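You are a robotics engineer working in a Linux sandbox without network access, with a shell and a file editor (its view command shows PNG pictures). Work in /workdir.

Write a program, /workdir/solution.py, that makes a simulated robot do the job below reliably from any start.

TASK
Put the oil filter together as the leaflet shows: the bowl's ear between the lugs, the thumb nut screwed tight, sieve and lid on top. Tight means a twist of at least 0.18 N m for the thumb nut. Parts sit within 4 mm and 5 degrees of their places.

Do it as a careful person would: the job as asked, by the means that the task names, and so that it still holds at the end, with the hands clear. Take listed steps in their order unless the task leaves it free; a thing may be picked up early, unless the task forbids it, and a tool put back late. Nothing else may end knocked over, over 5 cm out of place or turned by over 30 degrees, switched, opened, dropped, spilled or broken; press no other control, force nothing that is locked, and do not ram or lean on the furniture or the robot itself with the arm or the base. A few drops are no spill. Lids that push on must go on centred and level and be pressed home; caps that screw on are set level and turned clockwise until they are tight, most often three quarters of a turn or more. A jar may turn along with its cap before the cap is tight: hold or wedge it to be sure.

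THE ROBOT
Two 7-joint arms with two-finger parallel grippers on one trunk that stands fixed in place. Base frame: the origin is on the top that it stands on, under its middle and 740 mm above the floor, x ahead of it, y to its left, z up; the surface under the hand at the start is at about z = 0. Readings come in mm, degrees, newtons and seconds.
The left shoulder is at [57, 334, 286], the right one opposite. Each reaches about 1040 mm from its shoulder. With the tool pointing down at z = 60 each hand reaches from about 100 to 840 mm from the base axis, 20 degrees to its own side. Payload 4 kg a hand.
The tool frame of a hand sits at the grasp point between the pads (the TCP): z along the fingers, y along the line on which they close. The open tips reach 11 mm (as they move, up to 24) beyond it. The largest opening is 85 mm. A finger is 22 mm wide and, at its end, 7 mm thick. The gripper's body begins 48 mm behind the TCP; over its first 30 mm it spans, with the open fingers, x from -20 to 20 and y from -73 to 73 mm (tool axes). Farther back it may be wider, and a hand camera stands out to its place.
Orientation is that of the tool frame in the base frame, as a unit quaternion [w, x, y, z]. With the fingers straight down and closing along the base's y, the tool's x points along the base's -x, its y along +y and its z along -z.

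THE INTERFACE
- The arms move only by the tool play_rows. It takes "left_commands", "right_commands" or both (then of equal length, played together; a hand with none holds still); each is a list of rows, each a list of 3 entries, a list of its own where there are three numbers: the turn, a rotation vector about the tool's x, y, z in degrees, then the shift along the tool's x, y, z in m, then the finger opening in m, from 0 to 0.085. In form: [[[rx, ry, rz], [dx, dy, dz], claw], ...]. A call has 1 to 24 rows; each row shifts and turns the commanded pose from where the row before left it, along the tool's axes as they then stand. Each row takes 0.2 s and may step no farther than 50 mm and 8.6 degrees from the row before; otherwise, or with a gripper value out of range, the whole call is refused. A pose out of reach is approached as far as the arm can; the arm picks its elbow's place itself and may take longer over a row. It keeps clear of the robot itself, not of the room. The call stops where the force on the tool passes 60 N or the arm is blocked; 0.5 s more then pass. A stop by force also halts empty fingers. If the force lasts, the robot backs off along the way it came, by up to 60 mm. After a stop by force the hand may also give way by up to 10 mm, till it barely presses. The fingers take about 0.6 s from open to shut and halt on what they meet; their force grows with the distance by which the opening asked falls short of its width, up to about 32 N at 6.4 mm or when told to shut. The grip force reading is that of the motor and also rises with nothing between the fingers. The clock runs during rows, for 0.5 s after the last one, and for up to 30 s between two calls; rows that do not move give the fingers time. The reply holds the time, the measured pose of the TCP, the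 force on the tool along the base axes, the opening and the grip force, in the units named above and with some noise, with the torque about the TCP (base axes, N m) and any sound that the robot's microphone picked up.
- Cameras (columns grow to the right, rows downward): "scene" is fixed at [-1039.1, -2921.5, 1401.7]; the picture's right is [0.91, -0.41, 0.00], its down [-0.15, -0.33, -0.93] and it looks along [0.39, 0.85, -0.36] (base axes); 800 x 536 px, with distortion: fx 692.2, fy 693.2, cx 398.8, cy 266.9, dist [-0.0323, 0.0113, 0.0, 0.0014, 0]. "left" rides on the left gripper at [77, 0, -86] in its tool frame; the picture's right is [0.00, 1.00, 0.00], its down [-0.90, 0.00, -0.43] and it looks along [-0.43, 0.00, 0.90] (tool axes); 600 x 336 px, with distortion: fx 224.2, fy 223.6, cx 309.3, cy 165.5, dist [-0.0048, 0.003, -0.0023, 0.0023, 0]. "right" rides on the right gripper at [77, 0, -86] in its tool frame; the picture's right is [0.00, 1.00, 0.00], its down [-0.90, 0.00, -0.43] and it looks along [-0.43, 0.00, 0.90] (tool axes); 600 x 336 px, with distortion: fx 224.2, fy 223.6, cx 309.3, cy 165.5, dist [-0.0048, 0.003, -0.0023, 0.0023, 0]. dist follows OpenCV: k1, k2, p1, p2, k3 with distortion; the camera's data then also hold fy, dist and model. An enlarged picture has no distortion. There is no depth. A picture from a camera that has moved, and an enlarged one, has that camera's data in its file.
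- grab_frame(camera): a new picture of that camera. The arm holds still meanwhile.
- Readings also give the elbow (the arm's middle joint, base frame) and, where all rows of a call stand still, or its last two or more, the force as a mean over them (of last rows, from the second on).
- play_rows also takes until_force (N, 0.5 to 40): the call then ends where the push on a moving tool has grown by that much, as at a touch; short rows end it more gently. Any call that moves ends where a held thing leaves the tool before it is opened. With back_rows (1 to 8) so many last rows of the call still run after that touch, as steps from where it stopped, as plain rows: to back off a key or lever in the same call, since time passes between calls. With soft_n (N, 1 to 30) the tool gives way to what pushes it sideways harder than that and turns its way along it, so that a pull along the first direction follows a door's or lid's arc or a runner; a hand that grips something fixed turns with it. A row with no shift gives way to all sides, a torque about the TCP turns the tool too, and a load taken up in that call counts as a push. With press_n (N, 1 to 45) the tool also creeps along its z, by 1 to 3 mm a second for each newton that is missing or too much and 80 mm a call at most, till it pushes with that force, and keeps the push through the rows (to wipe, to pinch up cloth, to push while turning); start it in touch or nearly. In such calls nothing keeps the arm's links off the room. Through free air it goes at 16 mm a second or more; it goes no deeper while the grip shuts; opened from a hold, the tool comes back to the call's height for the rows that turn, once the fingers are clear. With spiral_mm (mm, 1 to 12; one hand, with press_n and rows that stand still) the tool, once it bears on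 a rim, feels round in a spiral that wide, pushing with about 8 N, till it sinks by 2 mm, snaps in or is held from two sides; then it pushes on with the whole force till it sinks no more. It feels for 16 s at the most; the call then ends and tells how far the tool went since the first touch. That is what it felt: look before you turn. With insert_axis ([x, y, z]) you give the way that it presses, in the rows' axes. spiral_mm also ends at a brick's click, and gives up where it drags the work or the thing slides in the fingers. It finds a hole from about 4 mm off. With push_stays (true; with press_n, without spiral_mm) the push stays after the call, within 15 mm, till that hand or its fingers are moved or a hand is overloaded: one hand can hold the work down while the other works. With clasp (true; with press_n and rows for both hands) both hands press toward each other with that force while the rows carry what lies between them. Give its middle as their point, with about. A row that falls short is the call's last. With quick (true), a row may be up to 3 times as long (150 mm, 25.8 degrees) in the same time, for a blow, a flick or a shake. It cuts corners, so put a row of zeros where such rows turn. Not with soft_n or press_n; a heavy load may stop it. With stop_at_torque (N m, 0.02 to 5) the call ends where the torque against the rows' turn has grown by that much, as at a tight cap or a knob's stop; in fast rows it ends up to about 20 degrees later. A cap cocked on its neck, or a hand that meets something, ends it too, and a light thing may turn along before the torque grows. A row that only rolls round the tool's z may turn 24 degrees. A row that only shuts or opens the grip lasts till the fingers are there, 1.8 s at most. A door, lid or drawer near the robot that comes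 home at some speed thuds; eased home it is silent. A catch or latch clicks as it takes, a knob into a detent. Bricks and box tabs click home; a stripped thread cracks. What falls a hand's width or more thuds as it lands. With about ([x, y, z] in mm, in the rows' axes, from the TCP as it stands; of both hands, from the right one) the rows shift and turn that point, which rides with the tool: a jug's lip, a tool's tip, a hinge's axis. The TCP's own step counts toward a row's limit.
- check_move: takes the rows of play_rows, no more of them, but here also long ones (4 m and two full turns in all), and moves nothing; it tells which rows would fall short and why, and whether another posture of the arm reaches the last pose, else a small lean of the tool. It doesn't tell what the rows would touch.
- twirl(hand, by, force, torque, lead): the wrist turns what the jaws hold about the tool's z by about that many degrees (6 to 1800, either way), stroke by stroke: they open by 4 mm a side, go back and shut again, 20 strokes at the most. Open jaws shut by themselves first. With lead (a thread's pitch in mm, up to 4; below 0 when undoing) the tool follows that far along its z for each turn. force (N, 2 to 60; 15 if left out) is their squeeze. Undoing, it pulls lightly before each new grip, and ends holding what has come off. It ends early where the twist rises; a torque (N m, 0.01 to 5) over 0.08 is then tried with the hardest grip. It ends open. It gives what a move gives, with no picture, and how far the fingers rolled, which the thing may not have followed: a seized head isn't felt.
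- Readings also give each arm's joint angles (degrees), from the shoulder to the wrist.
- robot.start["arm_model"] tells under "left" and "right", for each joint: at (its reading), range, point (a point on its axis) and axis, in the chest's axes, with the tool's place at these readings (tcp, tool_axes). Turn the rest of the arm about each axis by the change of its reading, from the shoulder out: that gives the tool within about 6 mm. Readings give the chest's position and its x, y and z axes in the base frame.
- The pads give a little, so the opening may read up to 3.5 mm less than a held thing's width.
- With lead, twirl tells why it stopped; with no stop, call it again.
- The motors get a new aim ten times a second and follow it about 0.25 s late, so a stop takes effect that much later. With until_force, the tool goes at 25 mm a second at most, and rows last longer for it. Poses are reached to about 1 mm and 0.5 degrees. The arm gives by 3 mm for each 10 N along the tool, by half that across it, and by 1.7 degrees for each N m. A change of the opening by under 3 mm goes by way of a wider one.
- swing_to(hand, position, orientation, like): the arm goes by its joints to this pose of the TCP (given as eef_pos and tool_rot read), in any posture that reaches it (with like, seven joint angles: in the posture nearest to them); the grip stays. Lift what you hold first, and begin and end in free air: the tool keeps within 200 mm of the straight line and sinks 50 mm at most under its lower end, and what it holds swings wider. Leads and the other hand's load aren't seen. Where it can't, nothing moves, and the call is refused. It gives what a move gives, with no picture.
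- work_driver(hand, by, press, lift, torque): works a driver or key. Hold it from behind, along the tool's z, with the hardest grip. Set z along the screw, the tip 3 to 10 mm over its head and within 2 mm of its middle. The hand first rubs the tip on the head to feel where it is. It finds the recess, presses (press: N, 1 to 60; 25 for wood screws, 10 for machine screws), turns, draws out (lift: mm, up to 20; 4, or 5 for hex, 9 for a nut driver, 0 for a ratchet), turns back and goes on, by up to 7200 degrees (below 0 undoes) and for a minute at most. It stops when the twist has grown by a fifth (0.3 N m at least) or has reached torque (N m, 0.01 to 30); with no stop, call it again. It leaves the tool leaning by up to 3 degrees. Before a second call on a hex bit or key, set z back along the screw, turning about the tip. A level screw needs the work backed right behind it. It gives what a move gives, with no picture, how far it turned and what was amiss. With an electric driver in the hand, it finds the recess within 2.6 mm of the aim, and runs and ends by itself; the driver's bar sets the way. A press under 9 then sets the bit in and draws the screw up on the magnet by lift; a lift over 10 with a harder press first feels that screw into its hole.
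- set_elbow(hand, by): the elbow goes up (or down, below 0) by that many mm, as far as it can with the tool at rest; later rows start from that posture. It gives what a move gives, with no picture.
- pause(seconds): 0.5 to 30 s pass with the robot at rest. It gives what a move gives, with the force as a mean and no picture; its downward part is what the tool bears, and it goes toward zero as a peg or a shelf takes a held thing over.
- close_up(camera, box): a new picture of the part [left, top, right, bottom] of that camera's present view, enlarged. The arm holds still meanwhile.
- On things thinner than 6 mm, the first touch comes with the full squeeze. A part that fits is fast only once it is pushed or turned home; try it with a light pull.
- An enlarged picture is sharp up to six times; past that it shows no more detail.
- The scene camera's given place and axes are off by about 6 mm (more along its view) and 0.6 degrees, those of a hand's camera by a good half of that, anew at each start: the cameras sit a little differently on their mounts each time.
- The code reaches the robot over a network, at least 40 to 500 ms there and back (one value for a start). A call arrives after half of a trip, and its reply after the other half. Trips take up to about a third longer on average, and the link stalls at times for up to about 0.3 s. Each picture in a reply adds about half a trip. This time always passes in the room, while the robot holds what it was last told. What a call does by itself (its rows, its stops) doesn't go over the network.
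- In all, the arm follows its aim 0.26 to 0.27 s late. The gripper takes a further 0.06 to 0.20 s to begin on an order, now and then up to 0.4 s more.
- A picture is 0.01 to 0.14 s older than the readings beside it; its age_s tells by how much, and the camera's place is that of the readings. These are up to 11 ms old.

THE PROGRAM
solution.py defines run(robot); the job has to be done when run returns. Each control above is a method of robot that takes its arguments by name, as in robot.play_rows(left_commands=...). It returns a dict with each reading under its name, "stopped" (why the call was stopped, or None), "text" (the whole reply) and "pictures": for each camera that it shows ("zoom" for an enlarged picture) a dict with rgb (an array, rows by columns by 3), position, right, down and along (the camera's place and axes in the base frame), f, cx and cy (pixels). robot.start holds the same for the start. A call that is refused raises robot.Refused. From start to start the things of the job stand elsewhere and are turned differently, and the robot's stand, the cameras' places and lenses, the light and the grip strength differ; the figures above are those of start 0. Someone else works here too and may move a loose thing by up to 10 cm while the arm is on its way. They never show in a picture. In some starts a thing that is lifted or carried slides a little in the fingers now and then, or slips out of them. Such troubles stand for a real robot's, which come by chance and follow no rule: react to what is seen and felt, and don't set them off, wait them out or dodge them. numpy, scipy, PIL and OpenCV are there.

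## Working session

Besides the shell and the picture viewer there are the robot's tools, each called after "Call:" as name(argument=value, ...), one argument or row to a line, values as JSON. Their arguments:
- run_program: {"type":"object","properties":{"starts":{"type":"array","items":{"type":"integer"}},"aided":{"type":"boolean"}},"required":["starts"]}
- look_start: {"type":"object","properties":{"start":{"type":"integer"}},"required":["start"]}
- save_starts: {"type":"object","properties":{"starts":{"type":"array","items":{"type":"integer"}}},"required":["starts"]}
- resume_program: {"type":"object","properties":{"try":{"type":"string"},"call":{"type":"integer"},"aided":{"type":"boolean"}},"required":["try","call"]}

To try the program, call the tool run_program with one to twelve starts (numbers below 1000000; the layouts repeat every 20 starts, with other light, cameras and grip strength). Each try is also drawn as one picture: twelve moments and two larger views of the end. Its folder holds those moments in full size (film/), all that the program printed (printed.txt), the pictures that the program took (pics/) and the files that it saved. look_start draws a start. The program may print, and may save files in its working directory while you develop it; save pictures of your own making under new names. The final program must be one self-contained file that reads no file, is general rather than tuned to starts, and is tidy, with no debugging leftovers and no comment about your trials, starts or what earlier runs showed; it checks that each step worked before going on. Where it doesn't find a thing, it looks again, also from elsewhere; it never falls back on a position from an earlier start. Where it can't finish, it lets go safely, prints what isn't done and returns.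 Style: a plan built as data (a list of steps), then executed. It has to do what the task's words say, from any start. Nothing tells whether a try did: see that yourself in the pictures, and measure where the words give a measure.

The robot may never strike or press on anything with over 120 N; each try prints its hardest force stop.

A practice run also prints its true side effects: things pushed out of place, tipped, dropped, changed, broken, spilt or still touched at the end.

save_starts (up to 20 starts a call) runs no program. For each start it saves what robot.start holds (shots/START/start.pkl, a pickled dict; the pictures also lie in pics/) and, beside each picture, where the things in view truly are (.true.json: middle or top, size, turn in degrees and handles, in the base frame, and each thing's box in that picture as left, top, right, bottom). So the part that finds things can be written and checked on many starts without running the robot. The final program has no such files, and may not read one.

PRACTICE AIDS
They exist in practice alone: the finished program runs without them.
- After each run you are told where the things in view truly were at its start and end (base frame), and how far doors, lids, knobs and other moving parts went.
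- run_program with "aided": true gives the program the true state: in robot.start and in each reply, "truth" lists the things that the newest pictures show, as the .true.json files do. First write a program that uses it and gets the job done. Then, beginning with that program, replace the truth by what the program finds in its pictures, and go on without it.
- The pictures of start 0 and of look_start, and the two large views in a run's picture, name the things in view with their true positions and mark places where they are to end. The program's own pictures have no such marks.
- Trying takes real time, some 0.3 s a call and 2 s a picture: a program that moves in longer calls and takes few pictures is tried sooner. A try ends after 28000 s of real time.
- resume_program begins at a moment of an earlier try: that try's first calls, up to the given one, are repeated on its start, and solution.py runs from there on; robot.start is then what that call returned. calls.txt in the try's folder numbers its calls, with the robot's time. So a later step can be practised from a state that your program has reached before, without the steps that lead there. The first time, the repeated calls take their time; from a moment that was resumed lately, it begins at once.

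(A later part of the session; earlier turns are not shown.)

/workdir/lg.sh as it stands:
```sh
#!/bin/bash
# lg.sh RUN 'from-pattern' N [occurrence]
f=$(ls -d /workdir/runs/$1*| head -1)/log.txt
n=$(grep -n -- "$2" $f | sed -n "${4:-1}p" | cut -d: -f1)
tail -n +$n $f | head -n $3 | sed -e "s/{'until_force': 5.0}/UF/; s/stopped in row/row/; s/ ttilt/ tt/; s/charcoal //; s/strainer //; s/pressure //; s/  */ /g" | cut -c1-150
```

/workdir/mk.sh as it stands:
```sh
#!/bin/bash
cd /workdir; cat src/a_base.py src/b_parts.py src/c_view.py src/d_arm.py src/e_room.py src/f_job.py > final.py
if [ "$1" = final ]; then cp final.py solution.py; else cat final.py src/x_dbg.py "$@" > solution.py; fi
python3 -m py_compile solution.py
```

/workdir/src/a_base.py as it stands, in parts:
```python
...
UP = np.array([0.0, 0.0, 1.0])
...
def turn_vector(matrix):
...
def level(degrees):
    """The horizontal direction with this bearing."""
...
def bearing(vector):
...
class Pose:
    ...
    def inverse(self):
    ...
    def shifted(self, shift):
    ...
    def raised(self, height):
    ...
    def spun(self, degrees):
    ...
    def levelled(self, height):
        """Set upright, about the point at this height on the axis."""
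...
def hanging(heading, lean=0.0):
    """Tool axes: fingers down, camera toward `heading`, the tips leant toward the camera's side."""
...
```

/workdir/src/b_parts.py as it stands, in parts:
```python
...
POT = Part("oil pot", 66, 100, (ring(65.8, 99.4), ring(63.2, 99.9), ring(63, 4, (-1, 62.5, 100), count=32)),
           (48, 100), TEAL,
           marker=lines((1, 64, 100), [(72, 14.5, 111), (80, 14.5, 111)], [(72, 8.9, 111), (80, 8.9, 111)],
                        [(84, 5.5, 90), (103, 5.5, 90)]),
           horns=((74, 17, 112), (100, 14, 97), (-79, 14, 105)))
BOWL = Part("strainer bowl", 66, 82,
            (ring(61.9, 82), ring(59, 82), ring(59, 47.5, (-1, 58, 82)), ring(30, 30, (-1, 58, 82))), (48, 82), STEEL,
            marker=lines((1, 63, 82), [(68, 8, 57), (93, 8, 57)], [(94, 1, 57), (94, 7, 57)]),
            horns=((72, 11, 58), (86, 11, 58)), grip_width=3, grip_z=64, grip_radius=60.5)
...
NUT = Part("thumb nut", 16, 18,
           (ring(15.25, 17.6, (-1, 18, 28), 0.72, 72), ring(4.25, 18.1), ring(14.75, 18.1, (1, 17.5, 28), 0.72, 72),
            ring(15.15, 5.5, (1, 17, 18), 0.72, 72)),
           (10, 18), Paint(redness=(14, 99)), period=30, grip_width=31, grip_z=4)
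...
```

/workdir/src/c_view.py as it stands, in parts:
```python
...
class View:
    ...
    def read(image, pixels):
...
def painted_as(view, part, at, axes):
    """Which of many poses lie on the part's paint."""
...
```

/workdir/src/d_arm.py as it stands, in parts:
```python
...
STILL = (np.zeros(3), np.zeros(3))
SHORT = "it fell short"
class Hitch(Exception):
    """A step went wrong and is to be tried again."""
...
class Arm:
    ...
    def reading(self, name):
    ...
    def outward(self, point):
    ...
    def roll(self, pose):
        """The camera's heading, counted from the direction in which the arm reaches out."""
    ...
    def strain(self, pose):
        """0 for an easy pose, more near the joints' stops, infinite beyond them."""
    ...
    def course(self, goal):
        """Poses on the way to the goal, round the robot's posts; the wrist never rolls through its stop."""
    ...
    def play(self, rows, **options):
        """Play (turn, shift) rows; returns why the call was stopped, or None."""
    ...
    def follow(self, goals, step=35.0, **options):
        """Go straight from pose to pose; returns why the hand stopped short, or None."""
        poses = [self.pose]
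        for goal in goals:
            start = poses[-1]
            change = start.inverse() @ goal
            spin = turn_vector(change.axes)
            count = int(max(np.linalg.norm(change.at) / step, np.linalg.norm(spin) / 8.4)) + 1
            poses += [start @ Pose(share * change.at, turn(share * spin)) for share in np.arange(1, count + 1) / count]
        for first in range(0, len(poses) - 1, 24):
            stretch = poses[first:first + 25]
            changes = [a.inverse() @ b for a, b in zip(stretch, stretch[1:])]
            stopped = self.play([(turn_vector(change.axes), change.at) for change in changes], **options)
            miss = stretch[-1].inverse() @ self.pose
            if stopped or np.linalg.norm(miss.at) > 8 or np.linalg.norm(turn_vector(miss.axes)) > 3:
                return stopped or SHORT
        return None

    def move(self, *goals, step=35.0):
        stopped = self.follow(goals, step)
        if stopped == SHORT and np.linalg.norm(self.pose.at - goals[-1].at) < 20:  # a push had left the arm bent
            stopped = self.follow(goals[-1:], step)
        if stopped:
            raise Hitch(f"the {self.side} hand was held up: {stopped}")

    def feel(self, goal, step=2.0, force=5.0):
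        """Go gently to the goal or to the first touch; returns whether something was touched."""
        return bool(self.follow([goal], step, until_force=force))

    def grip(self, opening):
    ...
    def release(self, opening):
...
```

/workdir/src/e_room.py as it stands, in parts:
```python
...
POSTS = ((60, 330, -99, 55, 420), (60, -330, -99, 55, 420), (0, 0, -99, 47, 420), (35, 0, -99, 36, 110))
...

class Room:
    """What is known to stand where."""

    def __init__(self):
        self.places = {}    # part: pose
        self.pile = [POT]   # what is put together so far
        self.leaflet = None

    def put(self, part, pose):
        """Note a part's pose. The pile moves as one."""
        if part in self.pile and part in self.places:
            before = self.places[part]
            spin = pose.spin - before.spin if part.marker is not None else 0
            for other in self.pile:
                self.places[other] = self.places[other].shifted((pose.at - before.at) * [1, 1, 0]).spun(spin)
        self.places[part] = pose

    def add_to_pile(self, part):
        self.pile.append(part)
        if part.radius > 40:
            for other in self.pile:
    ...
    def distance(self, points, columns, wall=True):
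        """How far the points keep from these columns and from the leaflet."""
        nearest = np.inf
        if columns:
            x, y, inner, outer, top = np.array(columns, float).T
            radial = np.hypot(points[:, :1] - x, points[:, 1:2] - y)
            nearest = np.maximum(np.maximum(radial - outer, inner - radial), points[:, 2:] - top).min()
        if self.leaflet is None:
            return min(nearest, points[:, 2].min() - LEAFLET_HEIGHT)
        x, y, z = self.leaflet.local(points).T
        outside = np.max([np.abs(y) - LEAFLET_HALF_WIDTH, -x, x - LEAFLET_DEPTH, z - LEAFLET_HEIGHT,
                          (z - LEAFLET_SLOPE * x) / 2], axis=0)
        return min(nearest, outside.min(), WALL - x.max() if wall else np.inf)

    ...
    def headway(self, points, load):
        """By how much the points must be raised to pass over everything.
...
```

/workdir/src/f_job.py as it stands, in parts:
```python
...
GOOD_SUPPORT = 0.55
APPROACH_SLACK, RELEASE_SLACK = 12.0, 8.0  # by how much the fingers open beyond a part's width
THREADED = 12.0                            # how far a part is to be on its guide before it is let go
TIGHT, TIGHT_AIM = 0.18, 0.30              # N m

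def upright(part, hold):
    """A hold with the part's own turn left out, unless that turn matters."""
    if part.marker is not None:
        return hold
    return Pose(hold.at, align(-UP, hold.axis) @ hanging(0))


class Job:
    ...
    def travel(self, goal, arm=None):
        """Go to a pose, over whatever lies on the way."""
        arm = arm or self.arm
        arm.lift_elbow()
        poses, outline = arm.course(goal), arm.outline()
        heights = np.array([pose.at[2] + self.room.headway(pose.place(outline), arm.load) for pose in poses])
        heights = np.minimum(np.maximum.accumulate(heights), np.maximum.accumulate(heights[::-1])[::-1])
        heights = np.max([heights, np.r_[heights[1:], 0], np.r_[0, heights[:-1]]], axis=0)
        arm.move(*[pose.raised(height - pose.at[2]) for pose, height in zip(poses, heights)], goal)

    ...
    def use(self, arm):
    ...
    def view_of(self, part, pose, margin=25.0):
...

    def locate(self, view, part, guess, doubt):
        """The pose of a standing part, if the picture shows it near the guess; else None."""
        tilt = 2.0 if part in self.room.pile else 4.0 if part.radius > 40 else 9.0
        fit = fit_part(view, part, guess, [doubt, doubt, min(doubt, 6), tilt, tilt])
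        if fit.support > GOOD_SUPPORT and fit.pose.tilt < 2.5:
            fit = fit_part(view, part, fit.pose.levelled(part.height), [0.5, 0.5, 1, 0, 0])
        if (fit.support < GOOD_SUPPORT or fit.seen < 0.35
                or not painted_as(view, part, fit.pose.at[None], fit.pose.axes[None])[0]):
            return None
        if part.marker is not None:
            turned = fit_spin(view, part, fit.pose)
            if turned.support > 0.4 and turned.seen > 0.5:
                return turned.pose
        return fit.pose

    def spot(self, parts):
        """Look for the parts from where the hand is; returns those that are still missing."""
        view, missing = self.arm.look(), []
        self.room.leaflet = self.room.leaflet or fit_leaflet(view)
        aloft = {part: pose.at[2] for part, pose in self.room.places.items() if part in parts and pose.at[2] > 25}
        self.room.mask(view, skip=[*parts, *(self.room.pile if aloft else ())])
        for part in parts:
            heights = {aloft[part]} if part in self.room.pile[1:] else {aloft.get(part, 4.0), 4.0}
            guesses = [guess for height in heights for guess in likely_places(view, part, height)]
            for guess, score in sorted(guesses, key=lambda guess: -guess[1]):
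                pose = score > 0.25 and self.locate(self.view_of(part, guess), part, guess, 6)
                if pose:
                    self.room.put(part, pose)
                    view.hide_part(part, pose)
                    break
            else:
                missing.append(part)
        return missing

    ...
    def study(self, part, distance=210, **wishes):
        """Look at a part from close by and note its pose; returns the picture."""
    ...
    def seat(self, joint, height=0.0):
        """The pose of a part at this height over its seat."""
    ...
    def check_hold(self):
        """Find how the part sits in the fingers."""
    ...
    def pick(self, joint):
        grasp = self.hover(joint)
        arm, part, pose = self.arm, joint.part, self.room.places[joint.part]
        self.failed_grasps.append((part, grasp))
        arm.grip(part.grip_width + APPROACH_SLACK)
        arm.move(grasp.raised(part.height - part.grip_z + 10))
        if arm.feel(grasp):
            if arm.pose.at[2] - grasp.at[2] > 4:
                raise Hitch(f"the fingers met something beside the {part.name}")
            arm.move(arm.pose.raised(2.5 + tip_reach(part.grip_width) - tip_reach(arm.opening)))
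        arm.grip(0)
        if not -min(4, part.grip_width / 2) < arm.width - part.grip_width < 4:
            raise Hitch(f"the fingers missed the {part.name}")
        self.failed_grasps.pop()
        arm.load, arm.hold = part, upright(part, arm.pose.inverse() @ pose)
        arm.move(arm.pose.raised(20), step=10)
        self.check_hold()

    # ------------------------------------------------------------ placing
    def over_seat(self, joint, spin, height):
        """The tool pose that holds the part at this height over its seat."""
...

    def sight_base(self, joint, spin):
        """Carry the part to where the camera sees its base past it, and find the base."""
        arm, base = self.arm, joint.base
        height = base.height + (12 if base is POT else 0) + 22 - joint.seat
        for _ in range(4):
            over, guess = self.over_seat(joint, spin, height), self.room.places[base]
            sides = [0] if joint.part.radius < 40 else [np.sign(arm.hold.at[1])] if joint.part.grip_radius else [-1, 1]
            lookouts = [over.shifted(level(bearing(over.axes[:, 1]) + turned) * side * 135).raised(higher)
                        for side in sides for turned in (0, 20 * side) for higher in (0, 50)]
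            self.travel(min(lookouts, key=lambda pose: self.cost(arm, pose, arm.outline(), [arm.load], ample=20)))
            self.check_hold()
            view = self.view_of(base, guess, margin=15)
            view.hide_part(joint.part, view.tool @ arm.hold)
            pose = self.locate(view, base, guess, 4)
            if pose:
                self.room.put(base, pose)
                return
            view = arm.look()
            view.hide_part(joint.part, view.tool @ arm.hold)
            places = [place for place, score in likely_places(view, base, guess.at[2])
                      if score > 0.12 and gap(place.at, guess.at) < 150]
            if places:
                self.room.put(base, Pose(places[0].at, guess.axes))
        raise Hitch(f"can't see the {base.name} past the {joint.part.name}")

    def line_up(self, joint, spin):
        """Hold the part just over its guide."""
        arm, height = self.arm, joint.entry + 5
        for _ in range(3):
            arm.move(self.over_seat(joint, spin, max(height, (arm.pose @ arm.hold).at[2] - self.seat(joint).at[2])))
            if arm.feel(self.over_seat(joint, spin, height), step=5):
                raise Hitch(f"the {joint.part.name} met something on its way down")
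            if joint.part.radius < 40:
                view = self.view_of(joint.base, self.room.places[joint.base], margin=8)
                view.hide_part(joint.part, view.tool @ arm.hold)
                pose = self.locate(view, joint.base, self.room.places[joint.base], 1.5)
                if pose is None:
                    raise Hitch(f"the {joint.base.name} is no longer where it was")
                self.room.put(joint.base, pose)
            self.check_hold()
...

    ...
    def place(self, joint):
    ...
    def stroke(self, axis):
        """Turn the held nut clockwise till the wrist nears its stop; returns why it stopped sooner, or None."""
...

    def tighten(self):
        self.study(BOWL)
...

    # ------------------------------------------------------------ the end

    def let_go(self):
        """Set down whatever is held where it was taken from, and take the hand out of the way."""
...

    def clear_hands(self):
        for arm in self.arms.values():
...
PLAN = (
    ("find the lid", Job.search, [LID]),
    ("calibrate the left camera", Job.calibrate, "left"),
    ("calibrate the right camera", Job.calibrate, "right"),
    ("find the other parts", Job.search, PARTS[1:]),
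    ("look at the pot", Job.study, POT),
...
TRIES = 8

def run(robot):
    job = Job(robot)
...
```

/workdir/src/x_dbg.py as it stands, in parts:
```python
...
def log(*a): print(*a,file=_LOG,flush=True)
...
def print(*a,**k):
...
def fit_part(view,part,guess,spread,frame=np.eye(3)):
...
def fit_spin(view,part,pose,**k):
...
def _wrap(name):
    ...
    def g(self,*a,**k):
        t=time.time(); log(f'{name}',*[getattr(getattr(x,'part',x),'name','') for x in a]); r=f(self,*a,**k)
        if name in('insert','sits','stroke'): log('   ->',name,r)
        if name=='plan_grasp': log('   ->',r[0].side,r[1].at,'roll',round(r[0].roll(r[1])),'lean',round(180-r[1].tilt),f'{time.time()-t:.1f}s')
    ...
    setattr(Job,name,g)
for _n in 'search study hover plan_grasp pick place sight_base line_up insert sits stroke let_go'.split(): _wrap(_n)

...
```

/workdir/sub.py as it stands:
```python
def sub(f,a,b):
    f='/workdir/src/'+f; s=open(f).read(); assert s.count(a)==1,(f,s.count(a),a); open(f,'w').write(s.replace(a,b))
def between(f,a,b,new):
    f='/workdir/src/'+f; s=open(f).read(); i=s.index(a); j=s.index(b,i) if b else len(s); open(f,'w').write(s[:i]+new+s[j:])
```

```bash
cd /workdir && python3 - <<'E'
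import re,glob,numpy as np
A={'still':[],'move':[]}
for f in glob.glob('runs/019*/log.txt'):
    L=open(f).read().split('\n')
    for l,nx in zip(L,L[1:]):
        m=re.match(r'\s+#\d+ (\w) play (\d+)  t=.* w (8[45]\.\d) F \[(.*?)\] T \[(.*?)\]',l)
        if m: A['move' if 'miss' in nx else 'still'].append(np.r_[np.array(m[4].split(),float),np.array(m[5].split(),float)])
for k,a in A.items(): print(k,len(a),np.std(a,0).round(3))
E
./lg.sh 019_start47 'pick felt' 30 | grep -v "miss\|spin bowl" | cut -c1-150 | head -16; ./lg.sh 019_start46 'pick felt' 30 | grep -v "miss\|spin bowl" | cut -c1-150 | head -14;  ./lg.sh 019_start46 'pick oil pot lid' 30 | grep -v "miss\|spin bowl" | cut -c1-150 | head -22; ./lg.sh 019_start50 'place strainer' 40 | grep -v "miss\|spin bowl" | cut -c1-150 | head -24
```

```text
still 90 [0.517 0.53  0.549 0.023 0.024 0.02 ]
move 404 [0.48  0.502 0.514 0.022 0.021 0.021]
pick felt disc
hover felt disc
study felt disc
 #87 r play 17 t=236.2 [ 257.7 -207.2 151.6] roll 102 lean 15.1 w 85.0 F [ 0.9 -0.6 -0.5] T [0.02 0.04 0. ] 
 #88 r close_up
 fit felt disc [ 224.35 -171.17 7.98] tilt 2.2 spin 0.00 sup 0.97 seen 1.00 err [ 0.3 -0. -0. ] tt 0 tyaw 113.0
 fit felt disc [ 224.32 -170.95 8. ] tilt 0.0 spin 0.00 sup 0.97 seen 1.00 err [0.3 0.1 0. ] tt 0 tyaw 113.0
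plan_grasp felt disc 
 -> right [ 226.04 -167.98 30.51] roll 16 lean 10 0.1s
 #89 r play 18 t=241.4 [ 223.4 -166.9 81. ] roll 15 lean 10.1 w 85.0 F [-0.3 0. -0.2] T [ 0.01 -0.01 -0.05] 
 #90 r close_up
 fit felt disc [ 225.07 -170.17 9.08] tilt 0.4 spin 0.00 sup 0.94 seen 1.00 err [1.1 0.9 1.1] tt 0 tyaw 113.0
 fit felt disc [ 225.12 -169.94 9.4 ] tilt 0.0 spin 0.00 sup 0.96 seen 1.00 err [1.1 1.1 1.4] tt 0 tyaw 113.0
>>> put the felt disc on the stud: the felt disc is no longer where it was
let_go
 #91 r play 5 t=243.7 [ 225.5 -168.6 143. ] roll 16 lean 9.9 w 85.0 F [0.6 0.5 0.2] T [-0.03 0.03 0. ] 
pick felt disc
hover felt disc
 #98 l play 24 t=279.2 [234.5 579.2 378.4] roll -6 lean 1.2 w 85.2 F [0.1 1.6 0.3] T [-0.02 -0.04 0. ] 
 #99 l play 3 t=280.6 [228.8 602.7 382. ] roll 2 lean 0.0 w 85.2 F [ 0. -0.2 -0.3] T [ 0.03 -0.02 0.02] 
study felt disc
 #100 r play 17 t=284.9 [ 416.3 -241. 144.1] roll -0 lean 15.1 w 85.2 F [ 0. -1. 0.5] T [-0.01 0. 0. ] 
 #101 r close_up
 fit felt disc [ 468.53 -230.71 -1.26] tilt 4.6 spin -0.09 sup 0.97 seen 1.00 err [-0.3 0.5 -1.3] tt 0 tyaw 46.0
plan_grasp felt disc 
 -> right [ 469.63 -229.43 19.92] roll 31 lean 5 0.3s
 #102 r play 11 t=289.9 [ 472.8 -228.1 71.1] roll 31 lean 4.8 w 85.2 F [ 0.2 0. -0.1] T [-0.01 -0.02 0. ] 
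 #103 r close_up
 fit felt disc [ 468.93 -229.75 -0.3 ] tilt 0.1 spin -0.00 sup 0.98 seen 1.00 err [-0.1 1.2 -0.3] tt 0 tyaw 46.0
 fit felt disc [ 468.88 -229.8 -0.38] tilt 0.0 spin -0.00 sup 0.98 seen 1.00 err [-0.1 1.2 -0.4] tt 0 tyaw 46.0
pick oil pot lid
hover oil pot lid
study oil pot lid
 #302 l set_ 0 {'hand': 'left', 'by': 300} t=799.2 [221.9 238.2 307.4] roll 56 lean 15.3 w 84.9 F [0. 0.1 0.4] T [-0.02 0.01 0. ] 
 #303 l play 13 t=802.7 [273.2 10.7 213.7] roll 67 lean 14.8 w 84.9 F [-1.2 0.8 0. ] T [ 0. -0.03 -0.01] 
 #304 l close_up
 fit oil pot lid [325.2 22.64 7.87] tilt 0.4 spin -0.00 sup 0.96 seen 1.00 err [-0.8 0.5 -0.6] tt 0 tyaw -62.0
 fit oil pot lid [325.18 22.65 7.91] tilt 0.0 spin 0.00 sup 0.93 seen 1.00 err [-0.8 0.6 -0.6] tt 0 tyaw -62.0
plan_grasp oil pot lid 
 -> left [325.18 22.65 55.69] roll 4 lean 0 0.1s
 #305 l play 12 t=807.5 [326. 23.3 112.9] roll 4 lean 0.2 w 84.9 F [-0.7 -0.6 0.1] T [-0.01 0. -0.05] 
 #306 l close_up
 fit oil pot lid [324.72 22.67 7.63] tilt 0.1 spin -0.00 sup 0.91 seen 1.00 err [-1.3 0.7 -0.9] tt 0 tyaw -62.0
 fit oil pot lid [324.72 22.67 7.62] tilt 0.0 spin 0.00 sup 0.91 seen 1.00 err [-1.3 0.7 -0.9] tt 0 tyaw -62.0
 #307 l play 1 t=810.1 [325.8 23. 113. ] roll 4 lean 0.2 w 39.1 F [0.5 0.4 0.2] T [ 0. -0.02 -0.02] 
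 #308 l play 1 t=811.1 [326.9 21.8 79.4] roll 4 lean 0.4 w 39.1 F [0.2 0.2 0.6] T [-0.02 0. 0.01] 
 #309 l play 13 UF t=814.5 [322. 22.7 54.3] roll 5 lean 0.4 w 39.1 F [1. 0.6 1.1] T [ 0.01 0.01 -0.01] 
 #310 l play 1 t=815.9 [322.1 22.6 54.5] roll 4 lean 0.4 w 0.0 F [ 0.1 -0.3 0.1] T [0.02 0. 0.01] 
let_go
 #311 l play 1 t=817.3 [322.1 22.6 54.5] roll 4 lean 0.4 w 8.2 F [-0.6 -0.2 0.6] T [-0.02 -0.02 0.03] 
 #312 l play 7 t=819.5 [324.2 25. 155.3] roll 4 lean 0.4 w 8.2 F [-0.8 -0.2 0.2] T [ 0. -0.01 0. ] 
pick oil pot lid
place bowl
sight_base bowl 
 #75 l play 24 t=229.3 [320.4 251.9 227.3] roll 107 lean 0.2 w 4.3 F [-0.2 -0.2 -1.7] T [-0.04 -0.15 0.01] 
 #76 l play 8 t=231.8 [251.2 178.6 217.4] roll 169 lean 0.2 w 4.3 F [ 0.2 0.4 -2.6] T [ 0.09 -0.11 0. ] 
 #77 l close_up
 fit bowl [205.38 139.75 129.61] tilt 0.4 spin 116.63 sup 0.87 seen 0.63 err [-0.4 -0.3 -0.4] tt 0 tyaw 116.0
 #78 l close_up
 fit oil pot [303.17 227.63 0.33] tilt 1.2 spin 116.37 sup 0.68 seen 0.98 err [-2.1 0.5 0.3] tt 0 tyaw 116.0
 fit oil pot [305.39 227.27 0.05] tilt 0.0 spin 116.38 sup 0.52 seen 0.98 err [-1. 0.2 0.1] tt 0 tyaw 116.0
 #79 l grab_frame
 #80 l play 3 t=236.5 [248. 179.1 222.2] roll 170 lean 0.6 w 4.3 F [-0.7 0.2 -1.2] T [ 0.07 -0.08 -0.04] 
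 #81 l close_up
 fit bowl [203.81 139.87 134.12] tilt 0.3 spin 116.41 sup 0.87 seen 0.63 err [-0.3 0. 0.1] tt 1 tyaw 116.0
 #82 l close_up
 fit oil pot [303.26 227.67 0.18] tilt 1.2 spin 116.37 sup 0.66 seen 1.00 err [-2.1 0.6 0.2] tt 0 tyaw 116.0
 fit oil pot [305.54 227.45 -0.12] tilt 0.0 spin 116.38 sup 0.52 seen 1.00 err [-0.8 0.4 -0.1] tt 0 tyaw 116.0
 #83 l grab_frame
 #84 l play 3 t=241.8 [249.9 179.7 221.5] roll 169 lean 0.5 w 4.3 F [-0.3 0.4 -2.1] T [ 0.05 -0.09 -0.01] 
 #85 l close_up
 fit bowl [203.8 140.42 134.73] tilt 0.4 spin 116.37 sup 0.88 seen 0.63 err [ 0.2 -0.5 -0.3] tt 0 tyaw 116.0
 #86 l close_up
 fit oil pot [303.18 227.76 0.22] tilt 1.3 spin 116.37 sup 0.66 seen 1.00 err [-2.1 0.6 0.2] tt 0 tyaw 116.0
 fit oil pot [305.55 227.39 -0.15] tilt 0.0 spin 116.38 sup 0.52 seen 1.00 err [-0.8 0.4 -0.1] tt 0 tyaw 116.0
 #87 l grab_frame
```

View /workdir/runs/019_start51/film.png

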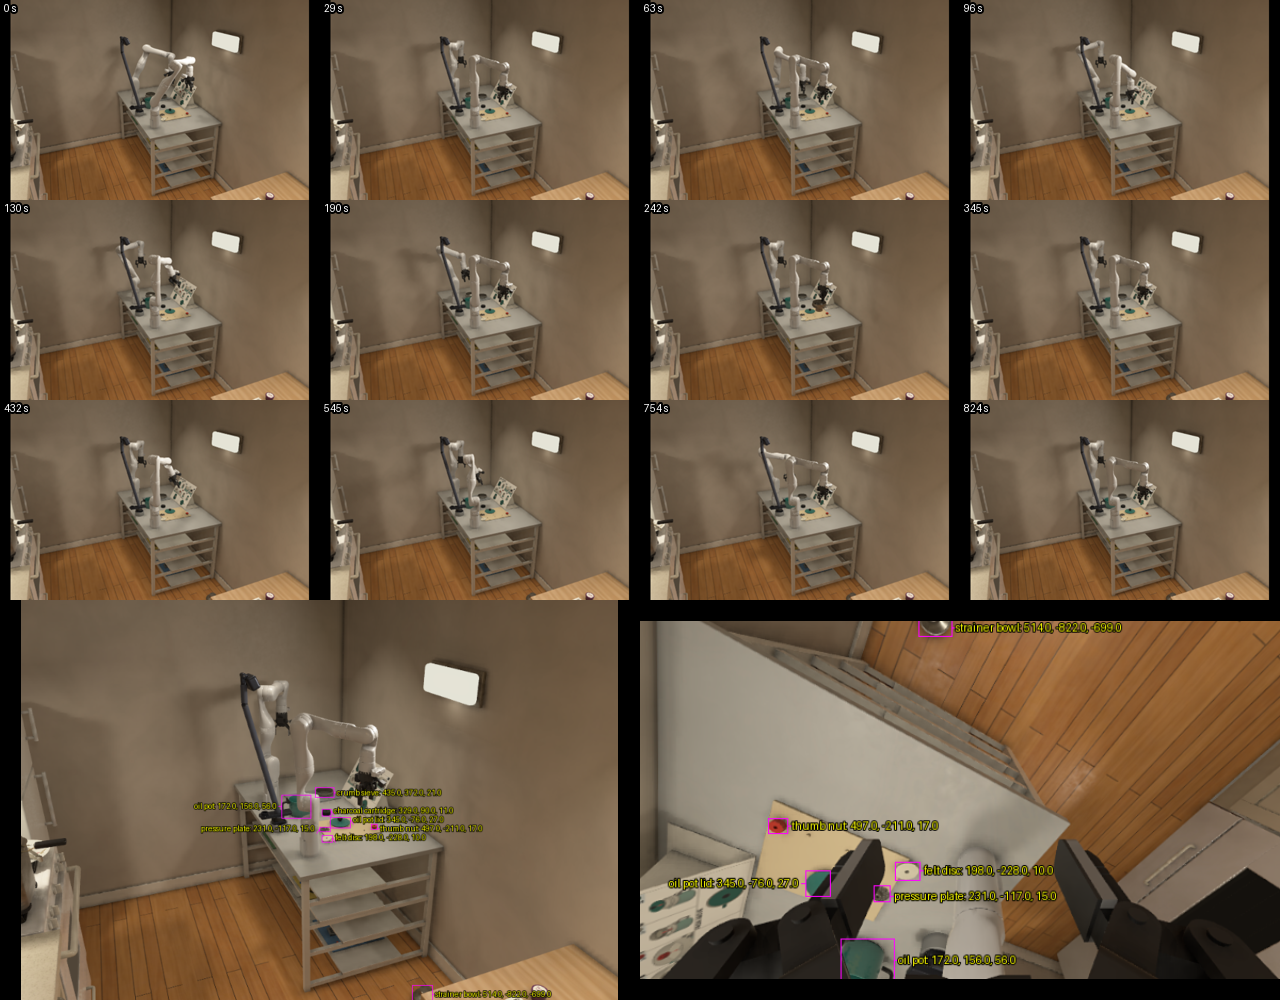

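```bash
cd /workdir && grep -h "fit oil pot \[" runs/01[89]*/log.txt | awk '{$1=$1};1' | sed 's/fit oil pot \[[^]]*\] //; s/ttilt.*//; s/spin [-0-9.]* //' | awk '{printf "%s | ", $0; if (NR%2==0) print ""}' | head -50; python3 fv.py 019_start50 78 82
```

```text
tilt 0.5 sup 0.84 seen 0.89 err [0. 2. 1.3]  | tilt 0.0 sup 0.79 seen 0.89 err [0.2 0.3 2.4]  | 
tilt 1.0 sup 0.70 seen 1.00 err [-1.3 0.8 -1.2]  | tilt 0.0 sup 0.65 seen 1.00 err [-0.8 0.6 -1. ]  | 
tilt 0.7 sup 0.68 seen 0.94 err [-1.2 0.7 -1.3]  | tilt 0.0 sup 0.64 seen 0.94 err [-0.8 0.7 -1.4]  | 
tilt 0.1 sup 0.79 seen 0.90 err [ 1.6 -0.5 -0.9]  | tilt 0.0 sup 0.78 seen 0.90 err [ 1.6 -0.8 -0.7]  | 
tilt 1.3 sup 0.71 seen 1.00 err [0. 0.4 0.7]  | tilt 0.0 sup 0.68 seen 1.00 err [0.8 0.1 0.7]  | 
tilt 0.8 sup 0.60 seen 0.94 err [1.5 1. 0.8]  | tilt 0.0 sup 0.56 seen 0.94 err [1.2 0.5 0.8]  | 
tilt 0.6 sup 0.71 seen 0.50 err [-0.7 -1.7 3. ]  | tilt 0.0 sup 0.61 seen 0.51 err [ 0.5 -3.7 4.7]  | 
tilt 1.1 sup 0.75 seen 1.00 err [-0.3 -1.2 -0.2]  | tilt 0.0 sup 0.74 seen 1.00 err [ 0.3 -1.4 -0.2]  | 
tilt 0.1 sup 0.64 seen 0.94 err [ 0.3 -0.8 -1. ]  | tilt 0.0 sup 0.65 seen 0.94 err [ 0.4 -0.9 -1.1]  | 
tilt 1.4 sup 0.65 seen 0.91 err [-0.6 0.1 -1.2]  | tilt 0.0 sup 0.66 seen 0.91 err [-0.3 -1.1 -2.7]  | 
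tilt 1.4 sup 0.70 seen 1.00 err [-1. -1.9 0.1]  | tilt 0.0 sup 0.67 seen 1.00 err [-0.2 -2. 0.1]  | 
tilt 0.3 sup 0.78 seen 0.70 err [-0.3 -2.9 0.2]  | tilt 0.0 sup 0.75 seen 0.70 err [-0.2 -2.7 0. ]  | 
tilt 0.4 sup 0.72 seen 0.76 err [-0.5 0.9 -0.8]  | tilt 0.0 sup 0.71 seen 0.75 err [-0.3 -0.8 0.3]  | 
tilt 1.1 sup 0.71 seen 1.00 err [-1.1 1.1 -0.2]  | tilt 0.0 sup 0.65 seen 1.00 err [-0.5 0.7 -0. ]  | 
tilt 0.7 sup 0.65 seen 0.94 err [-0.9 0.3 -0.2]  | tilt 0.0 sup 0.62 seen 0.95 err [-0.5 0.6 -0.4]  | 
tilt 0.1 sup 0.71 seen 0.65 err [ 1.5 -1.2 -0.3]  | tilt 0.0 sup 0.71 seen 0.65 err [ 1.5 -1. -0.6]  | 
tilt 1.4 sup 0.68 seen 1.00 err [-0.2 -1.2 0.2]  | tilt 0.0 sup 0.65 seen 1.00 err [ 0.6 -0.7 0.3]  | 
tilt 0.7 sup 0.67 seen 0.95 err [ 1.6 -1.3 0.6]  | tilt 0.0 sup 0.66 seen 0.95 err [ 0.9 -0.9 -0.1]  | 
tilt 0.3 sup 0.76 seen 0.59 err [-0.8 1.2 0.1]  | tilt 0.0 sup 0.75 seen 0.59 err [-0.3 -0. 1. ]  | 
tilt 0.9 sup 0.72 seen 1.00 err [-1.6 1. 0.1]  | tilt 0.0 sup 0.69 seen 1.00 err [-1. 0.9 0.1]  | 
tilt 0.4 sup 0.65 seen 0.95 err [-0.7 0.8 -1.3]  | tilt 0.0 sup 0.62 seen 0.95 err [-0.5 0.6 -1.6]  | 
tilt 0.5 sup 0.62 seen 1.00 err [-1. 0.8 -0.9]  | tilt 0.0 sup 0.60 seen 1.00 err [-0.6 0.6 -1.3]  | 
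tilt 0.3 sup 0.70 seen 1.00 err [-0.6 -0.5 -0.2]  | tilt 0.0 sup 0.69 seen 1.00 err [-0.3 -0.8 0.1]  | 
tilt 1.2 sup 0.75 seen 1.00 err [-0.7 -0.6 1.1]  | tilt 0.0 sup 0.73 seen 1.00 err [-0.1 -0.3 1.4]  | 
tilt 0.6 sup 0.76 seen 1.00 err [-0.4 -0.4 0.9]  | tilt 0.0 sup 0.71 seen 1.00 err [-0.8 -0.4 0.9]  | 
tilt 0.2 sup 0.87 seen 1.00 err [ 1.5 -1.2 -0.7]  | tilt 0.0 sup 0.87 seen 1.00 err [ 1.8 -1.8 -0.2]  | 
tilt 0.9 sup 0.76 seen 1.00 err [ 0.9 -0.7 0.2]  | tilt 0.0 sup 0.72 seen 1.00 err [ 1.4 -1. 0.3]  | 
tilt 1.2 sup 0.66 seen 1.00 err [2.2 0.4 0.5]  | tilt 0.0 sup 0.58 seen 1.00 err [ 1.5 -0.5 0.2]  | 
tilt 0.2 sup 0.85 seen 1.00 err [-0.5 -0.5 -0.8]  | tilt 0.0 sup 0.86 seen 1.00 err [-0.3 -0.7 -0.8]  | 
tilt 1.3 sup 0.72 seen 1.00 err [-0.8 -0.8 -0.1]  | tilt 0.0 sup 0.71 seen 1.00 err [-0. -0.9 -0.1]  | 
tilt 0.6 sup 0.63 seen 0.99 err [ 0.1 -0.6 -1.8]  | tilt 0.0 sup 0.62 seen 0.99 err [-0.6 -0.7 -1. ]  | 
tilt 0.1 sup 0.74 seen 0.63 err [-1.5 0.7 0.4]  | tilt 0.0 sup 0.73 seen 0.63 err [-1.3 0.2 0.8]  | 
tilt 1.0 sup 0.69 seen 1.00 err [-0.8 0.9 -0.3]  | tilt 0.0 sup 0.65 seen 1.00 err [-0.4 0.5 -0.3]  | 
tilt 1.2 sup 0.68 seen 0.98 err [-2.1 0.5 0.3]  | tilt 0.0 sup 0.52 seen 0.98 err [-1. 0.2 0.1]  | 
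tilt 1.2 sup 0.66 seen 1.00 err [-2.1 0.6 0.2]  | tilt 0.0 sup 0.52 seen 1.00 err [-0.8 0.4 -0.1]  | 
tilt 1.3 sup 0.66 seen 1.00 err [-2.1 0.6 0.2]  | tilt 0.0 sup 0.52 seen 1.00 err [-0.8 0.4 -0.1]  | 
tilt 1.2 sup 0.68 seen 1.00 err [-1.8 0.6 0.2]  | tilt 0.0 sup 0.53 seen 1.00 err [-0.6 0.3 -0.1]  | 
tilt 0.6 sup 0.62 seen 1.00 err [-0.2 1.1 -0.2]  | tilt 0.0 sup 0.58 seen 1.00 err [-0.7 0.7 -0.5]  | 
tilt 0.0 sup 0.84 seen 1.00 err [ 0.6 -1. 0.9]  | tilt 0.0 sup 0.84 seen 1.00 err [ 0.5 -1. 0.8]  | 
tilt 1.8 sup 0.78 seen 1.00 err [-1.4 -0.6 0.5]  | tilt 0.0 sup 0.74 seen 1.00 err [-0.4 -0.6 0.4]  | 
```

View /workdir/v/a.png

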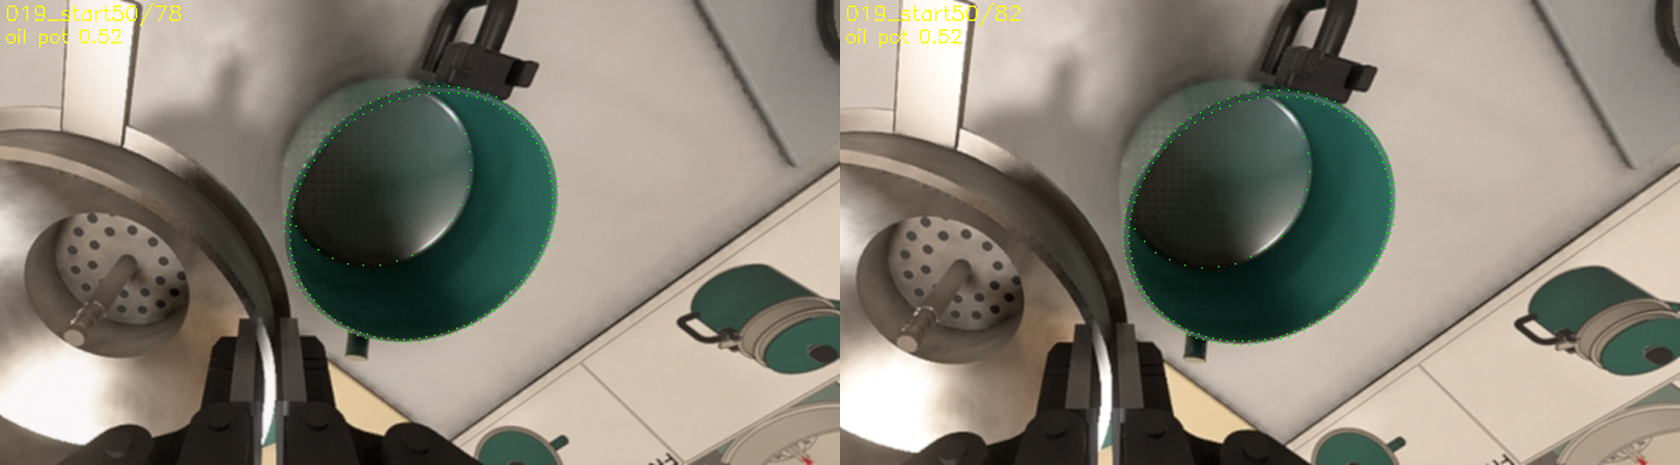

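```bash
cd /workdir && cat > /tmp/ed.py <<'E'
from sub import *
between('f_job.py','    def locate(self, view, part, guess, doubt):','        if part.marker is not None:\n            turned = fit_spin(view, part, fit.pose)','''    def locate(self, view, part, guess, doubt, expected=True):
        """The pose of a standing part, if the picture shows it near the guess; else None.

        Its paint has to agree too, unless the part is expected there and its edges are beyond doubt.
        """
        tilt = 2.0 if part in self.room.pile else 4.0 if part.radius > 40 else 9.0
        fit = fit_part(view, part, guess, [doubt, doubt, min(doubt, 6), tilt, tilt])
        if fit.support < GOOD_SUPPORT or fit.seen < 0.35:
            return None
        if not (expected and fit.support > 0.8 or painted_as(view, part, fit.pose.at[None], fit.pose.axes[None])[0]):
            return None
        if fit.pose.tilt < 2.5:
            fit = fit_part(view, part, fit.pose.levelled(part.height), [0.5, 0.5, 1, 0, 0])
''')
sub('f_job.py','self.locate(self.view_of(part, guess), part, guess, 6)\n','self.locate(self.view_of(part, guess), part, guess, 6, expected=False)\n')
sub('f_job.py','''        poses, outline = arm.course(goal), arm.outline()
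''','''        outline = arm.outline()
        poses = round_posts(arm.course(goal), outline)
''')
sub('e_room.py','''class Room:
''','''def tube_distance(points, tubes):
    x, y, inner, outer, top = np.array(tubes, float).T
    radial = np.hypot(points[:, :1] - x, points[:, 1:2] - y)
    return np.maximum(np.maximum(radial - outer, inner - radial), points[:, 2:] - top).min()


def round_posts(poses, outline):
    """The course, bent forward where the outline would pass close to the posts."""
    first, last = (tube_distance(pose.place(outline), POSTS) for pose in (poses[0], poses[-1]))
    bent = []
    for index, pose in enumerate(poses):
        berth = min(30, first + 6 * index, last + 6 * (len(poses) - 1 - index))
        while tube_distance(pose.place(outline), POSTS) < berth:
            pose = pose.shifted([5, 0, 0])
        bent.append(pose)
    return bent


class Room:
''')
between('e_room.py','        nearest = np.inf\n','        if self.leaflet is None:','''        nearest = tube_distance(points, columns) if columns else np.inf
''')
sub('e_room.py','''        self.pile = [POT] ''','''        self.homes = {}     # part: its last pose on the table
        self.pile = [POT] ''')
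sub('e_room.py','''        self.places[part] = pose

    def add_to_pile''','''        self.places[part] = pose
        if pose.at[2] < 25:
            self.homes[part] = pose

    def add_to_pile''')
between('f_job.py','    def sight_base(self, joint, spin):','            self.check_hold()\n            view = self.view_of(base','''    def lookout(self, joint, spin):
        """A pose from which the camera sees the base past the held part."""
        arm, part, base = self.arm, joint.part, joint.base
        over = self.over_seat(joint, spin, base.height + (34 if base is POT else 22) - joint.seat)
        middle, outline, options = self.seat(joint).at, arm.outline(), []
        for side in [0] if part.radius < 40 else [np.sign(arm.hold.at[1])] if part.grip_radius else [-1, 1]:
            for turned in range(-120, 121, 20):
                for higher in (0, 50):
                    aside = over.shifted(side * 135 * level(bearing(over.axes[:, 1])) - middle)
                    pose = Pose(middle + higher * UP).spun(turned) @ aside
                    options.append((abs(turned) / 40 + higher / 100 + self.cost(arm, pose, outline, [part], 20), pose))
        cost, pose = min(options, key=lambda option: option[0])
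        if cost == np.inf:
            raise Hitch(f"there is no room to look past the {part.name}")
        return pose

    def sight_base(self, joint, spin):
        """Carry the part to its base, and find the base anew."""
        arm, base = self.arm, joint.base
        for _ in range(4):
            guess = self.room.places[base]
            self.travel(self.lookout(joint, spin))
''')
sub('f_job.py','''        arm, height = self.arm, joint.entry + 5
        for _ in range(3):
            arm.move(self.over_seat(joint, spin, max(height, (arm.pose @ arm.hold).at[2] - self.seat(joint).at[2])))
''','''        arm, height = self.arm, joint.entry + 5
        if joint.part.radius > 40:
            self.travel(self.over_seat(joint, spin, joint.entry + 20))
        for _ in range(3):
            arm.move(self.over_seat(joint, spin, max(height, (arm.pose @ arm.hold).at[2] - self.seat(joint).at[2])))
''')
between('f_job.py','    def tighten(self):','    # ------------------------------------------------------------ the end','''    def snug(self):
        """Turn the seated nut on in small steps; returns the greatest twist that the wrist felt."""
        arm, twist = self.arm, 0.0
        for _ in range(int(min(arm.roll(arm.pose) + 150, 80) // 4)):
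            arm.play([([0, 0, 2], np.zeros(3))] * 2 + [STILL] * 2, press_n=8)
            twist = max(twist, arm.reading("wrist_torque")[2])
            if twist > TWIST_AIM:
                break
        return twist

    def tighten(self):
        self.study(BOWL)
        top = self.room.places[BOWL].place([0, 0, 77.5])
        self.use(min(self.arms.values(),
                     key=lambda arm: arm.strain(Pose(top, hanging(arm.outward(top)))) + 0.5 * (arm is not self.arm)))
        arm = self.arm
        arm.grip(NUT.grip_width + APPROACH_SLACK)
        self.travel(Pose(top + 40 * UP, hanging(arm.outward(top) + 135)))
        bowl = self.locate(self.view_of(BOWL, self.room.places[BOWL], margin=0), BOWL, self.room.places[BOWL], 2)
        if bowl is None:
            raise Hitch("the bowl is no longer where it was")
        self.room.put(BOWL, bowl)
        grasp = Pose([*bowl.at[:2], top[2]], arm.pose.axes)
        if arm.feel(grasp, step=4):
            raise Hitch("the fingers met something on their way to the nut")
        twists = [0.0]
        for _ in range(14):
            arm.grip(0)
            if abs(arm.width - NUT.grip_width) > 3:
                raise Hitch("the fingers missed the nut")
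            if self.stroke(arm.pose.at):
                twists.append(self.snug())
            arm.release(NUT.grip_width + APPROACH_SLACK)
            if max(twists) > (TWIST_AIM if len(twists) < 3 else TWIST_LEAST):
                break
            back = 135 - arm.roll(arm.pose)
            arm.play([([0, 0, -back / (back // 24 + 1)], np.zeros(3))] * int(back // 24 + 1))
            arm.move(grasp)
        else:
            raise Hitch("the nut doesn't come tight")
        arm.move(arm.pose.raised(45), step=15)
        print(f"The nut was tightened to {max(twists):.2f} N m.")

''')
sub('f_job.py','TIGHT, TIGHT_AIM = 0.18, 0.30              # N m','TWIST_AIM, TWIST_LEAST = 0.30, 0.24        # N m as read; tight is 0.18, the rest allows for the noise')
between('f_job.py','    def let_go(self):','    def clear_hands(self):','''    def set_down(self):
        """Put the held part back on the table, or down where it is if the way is blocked."""
        arm, part = self.arm, self.arm.load
        held = arm.pose @ arm.hold
        with suppress(Hitch):
            self.travel(Pose(self.room.homes[part].at + 15 * UP, held.levelled(0).axes) @ arm.hold.inverse())
        if arm.load:
            arm.feel(arm.pose.raised(-(arm.pose @ arm.hold).at[2] - 3), step=4)
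            self.room.places[part] = arm.pose @ arm.hold

    def let_go(self):
        """Empty the hand and lift it out of the way."""
        arm = self.arm
        if arm.load:
            self.set_down()
        if arm.opening == 0:
            arm.release(min(arm.width + RELEASE_SLACK, 85))
        arm.move(arm.pose.raised(self.room.headway(arm.pose.place(arm.outline()), None)), step=15)

''')
between('f_job.py','def run(robot):',None,'''def attempt(job, name, action, *arguments):
    """Carry out one step of the plan, afresh after each hitch; returns whether it worked."""
    for count in range(TRIES):
        try:
            if count:
                job.let_go()
            action(job, *arguments)
            return True
        except Hitch as hitch:
            print(f"{name}: {hitch}")
    return False


def run(robot):
    job = Job(robot)
    for index, step in enumerate(PLAN):
        if not attempt(job, *step):
            with suppress(Hitch):
                job.let_go()
                job.clear_hands()
            print("Not done: " + "; ".join(name for name, *_ in PLAN[index:]))
            return
    print("The oil filter is put together.")
''')
between('d_arm.py','            miss = stretch[-1].inverse() @ self.pose','    def feel(','''            miss = stretch[-1].inverse() @ self.pose
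            if stopped or np.linalg.norm(miss.at) > 8 or np.linalg.norm(turn_vector(miss.axes)) > 3:
                if not stopped and not options and np.linalg.norm(self.reading("wrist_force")) > 10:
                    self.play([(-turn_vector(change.axes), change.inverse().at) for change in changes[::-1]])
                    return "it met something and went back"
                return stopped or SHORT
        return None

    def move(self, *goals, step=35.0):
        stopped = self.follow(goals, step)
        if stopped == SHORT and np.linalg.norm(self.pose.at - goals[-1].at) < 20:  # a push had left the arm bent
            stopped = self.follow(goals[-1:], step)
        if stopped:
            raise Hitch(f"the {self.side} hand was held up: {stopped}")

''')
sub('x_dbg.py',"('insert','sits','stroke')","('insert','sits','stroke','snug')")
sub('x_dbg.py',"sits stroke let_go","sits stroke snug let_go")
E
python3 /tmp/ed.py && ./mk.sh && echo ok; grep -h " text " runs/019*/log.txt | cut -c1-260 | head -8; grep -h "set_ " runs/019*/log.txt | wc -l;  ./lg.sh 019_start48 'place crumb' 60 | grep -v "miss\|spin bowl\|close_up" | cut -c1-140 | sed -n 1,22p
```

```text
ok
        text ["right joints allow a turn about the tool's z of: [310.0, -90.0]", 'the right tool went since the first touch: [2.1, 1.4, -0.3]', 'stopped in row 3 (right hand): it sank and bears again, or is held from two sides; the commanded pose is now the me
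        text ["right joints allow a turn about the tool's z of: [180.0, -210.0]", 'the right tool went since the first touch: [1.2, -3.2, -10.0]', 'stopped in row 3 (right hand): it sank and bears again, or is held from two sides; the commanded pose is now the
        text ["right joints allow a turn about the tool's z of: [320.0, -90.0]", 'the right tool went since the first touch: [-1.9, 1.4, 0.0]', 'stopped in row 3 (right hand): it sank and bears again, or is held from two sides; the commanded pose is now the me
        text ["right joints allow a turn about the tool's z of: [130.0, -290.0]", 'heard: thud', 'stopped in row 17 (right hand): the held thing left the tool; the commanded pose is now the measured one']
        text ["right joints allow a turn about the tool's z of: [220.0, -190.0]", 'the right tool went since the first touch: [0.7, -1.6, -10.2]', 'stopped in row 3 (right hand): it sank and bears again, or is held from two sides; the commanded pose is now the
        text ["right joints allow a turn about the tool's z of: [320.0, -80.0]", 'the right tool went since the first touch: [-0.8, 2.2, -0.8]', 'stopped in row 3 (right hand): it sank and bears again, or is held from two sides; the commanded pose is now the m
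        text ["left joints allow a turn about the tool's z of: [280.0, -270.0]", 'the left tool went since the first touch: [-2.6, -2.0, -10.0]', 'stopped in row 3 (left hand): it sank and bears again, or is held from two sides; the commanded pose is now the m
        text ["left joints allow a turn about the tool's z of: [360.0, -160.0]", 'the left tool went since the first touch: [-1.1, 0.7, -1.3]']
69
place crumb sieve
sight_base crumb sieve 
 #270 l play 24 t=673.5 [184. 209.9 236.6] roll -35 lean 0.2 w 3.5 F [-0.6 0. 0.2] T [-0.01 -0.01 0.01] 
 #271 l play 3 t=674.7 [139.5 197.7 236.5] roll -35 lean 0.2 w 3.5 F [ 0.2 -0.1 -0.6] T [ 0.03 -0.06 -0.05] 
 fit crumb sieve [ 83.75 201.77 196.02] tilt 0.8 spin -94.32 sup 0.88 seen 0.59 err [-0.4 -0.3 0. ] tt 0 tyaw 134.0
 fit bowl [215.91 240.04 44.13] tilt 0.2 spin -4.31 sup 0.67 seen 0.74 err [ 0.2 -0.5 0.1] tt 0 tyaw -6.0
 fit bowl [215.48 239.63 44.53] tilt 0.0 spin -4.31 sup 0.69 seen 0.74 err [-0.1 -0.8 0.5] tt 0 tyaw -6.0
line_up crumb sieve 
 #274 l play 4 t=678.8 [273.1 236.2 235.8] roll -71 lean 0.5 w 3.5 F [ 0.2 0. -0.5] T [ 0.05 -0.02 0.02] 
 #275 l play 13 UF t=682.0 [269.5 236.9 171. ] roll -71 lean 0.7 w 3.5 F [0.1 0.7 0.4] T [-0.01 -0.04 0.01] 
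 fit crumb sieve [213.21 239.86 131.84] tilt 0.4 spin -94.32 sup 0.82 seen 0.59 err [ 0.3 -0.1 -0.2] tt 0 tyaw 134.0
 #277 l play 1 t=683.7 [271.1 235.9 171.4] roll -70 lean 0.6 w 3.5 F [-1.1 0.7 -0.7] T [-0.02 -0.03 0.01] 
 #278 l play 1 UF t=684.5 [272.4 236.4 171.1] roll -70 lean 0.6 w 3.5 F [-0.3 -0.6 -0.8] T [-0.01 -0.04 -0.03] 
 fit crumb sieve [216.49 239.84 131. ] tilt 0.4 spin -93.92 sup 0.82 seen 0.59 err [-0.5 -0.2 -0. ] tt 0 tyaw 135.0
 #280 l play 1 t=686.4 [271.6 236.4 171.7] roll -71 lean 0.8 w 3.5 F [ 0.5 -0.4 -1.1] T [ 0. -0.06 0.02] 
insert crumb sieve 
 #281 l play 14 UF t=690.0 [271.5 236.2 153.5] roll -71 lean 0.1 w 3.5 F [0.1 0.1 0.5] T [ 0.04 -0.03 0.01] STOP row 14 (left hand): the for
 -> insert True
 #282 l play 1 t=691.2 [271.5 236.2 153.5] roll -71 lean 0.1 w 10.7 F [0.1 0.6 0.5] T [-0.02 -0.01 0.03] 
 #283 l play 4 t=692.7 [271.1 236.3 199.2] roll -71 lean 0.2 w 10.7 F [0.7 1.1 0.2] T [-0.03 -0.01 0.01] 
sits crumb sieve
study crumb sieve
```

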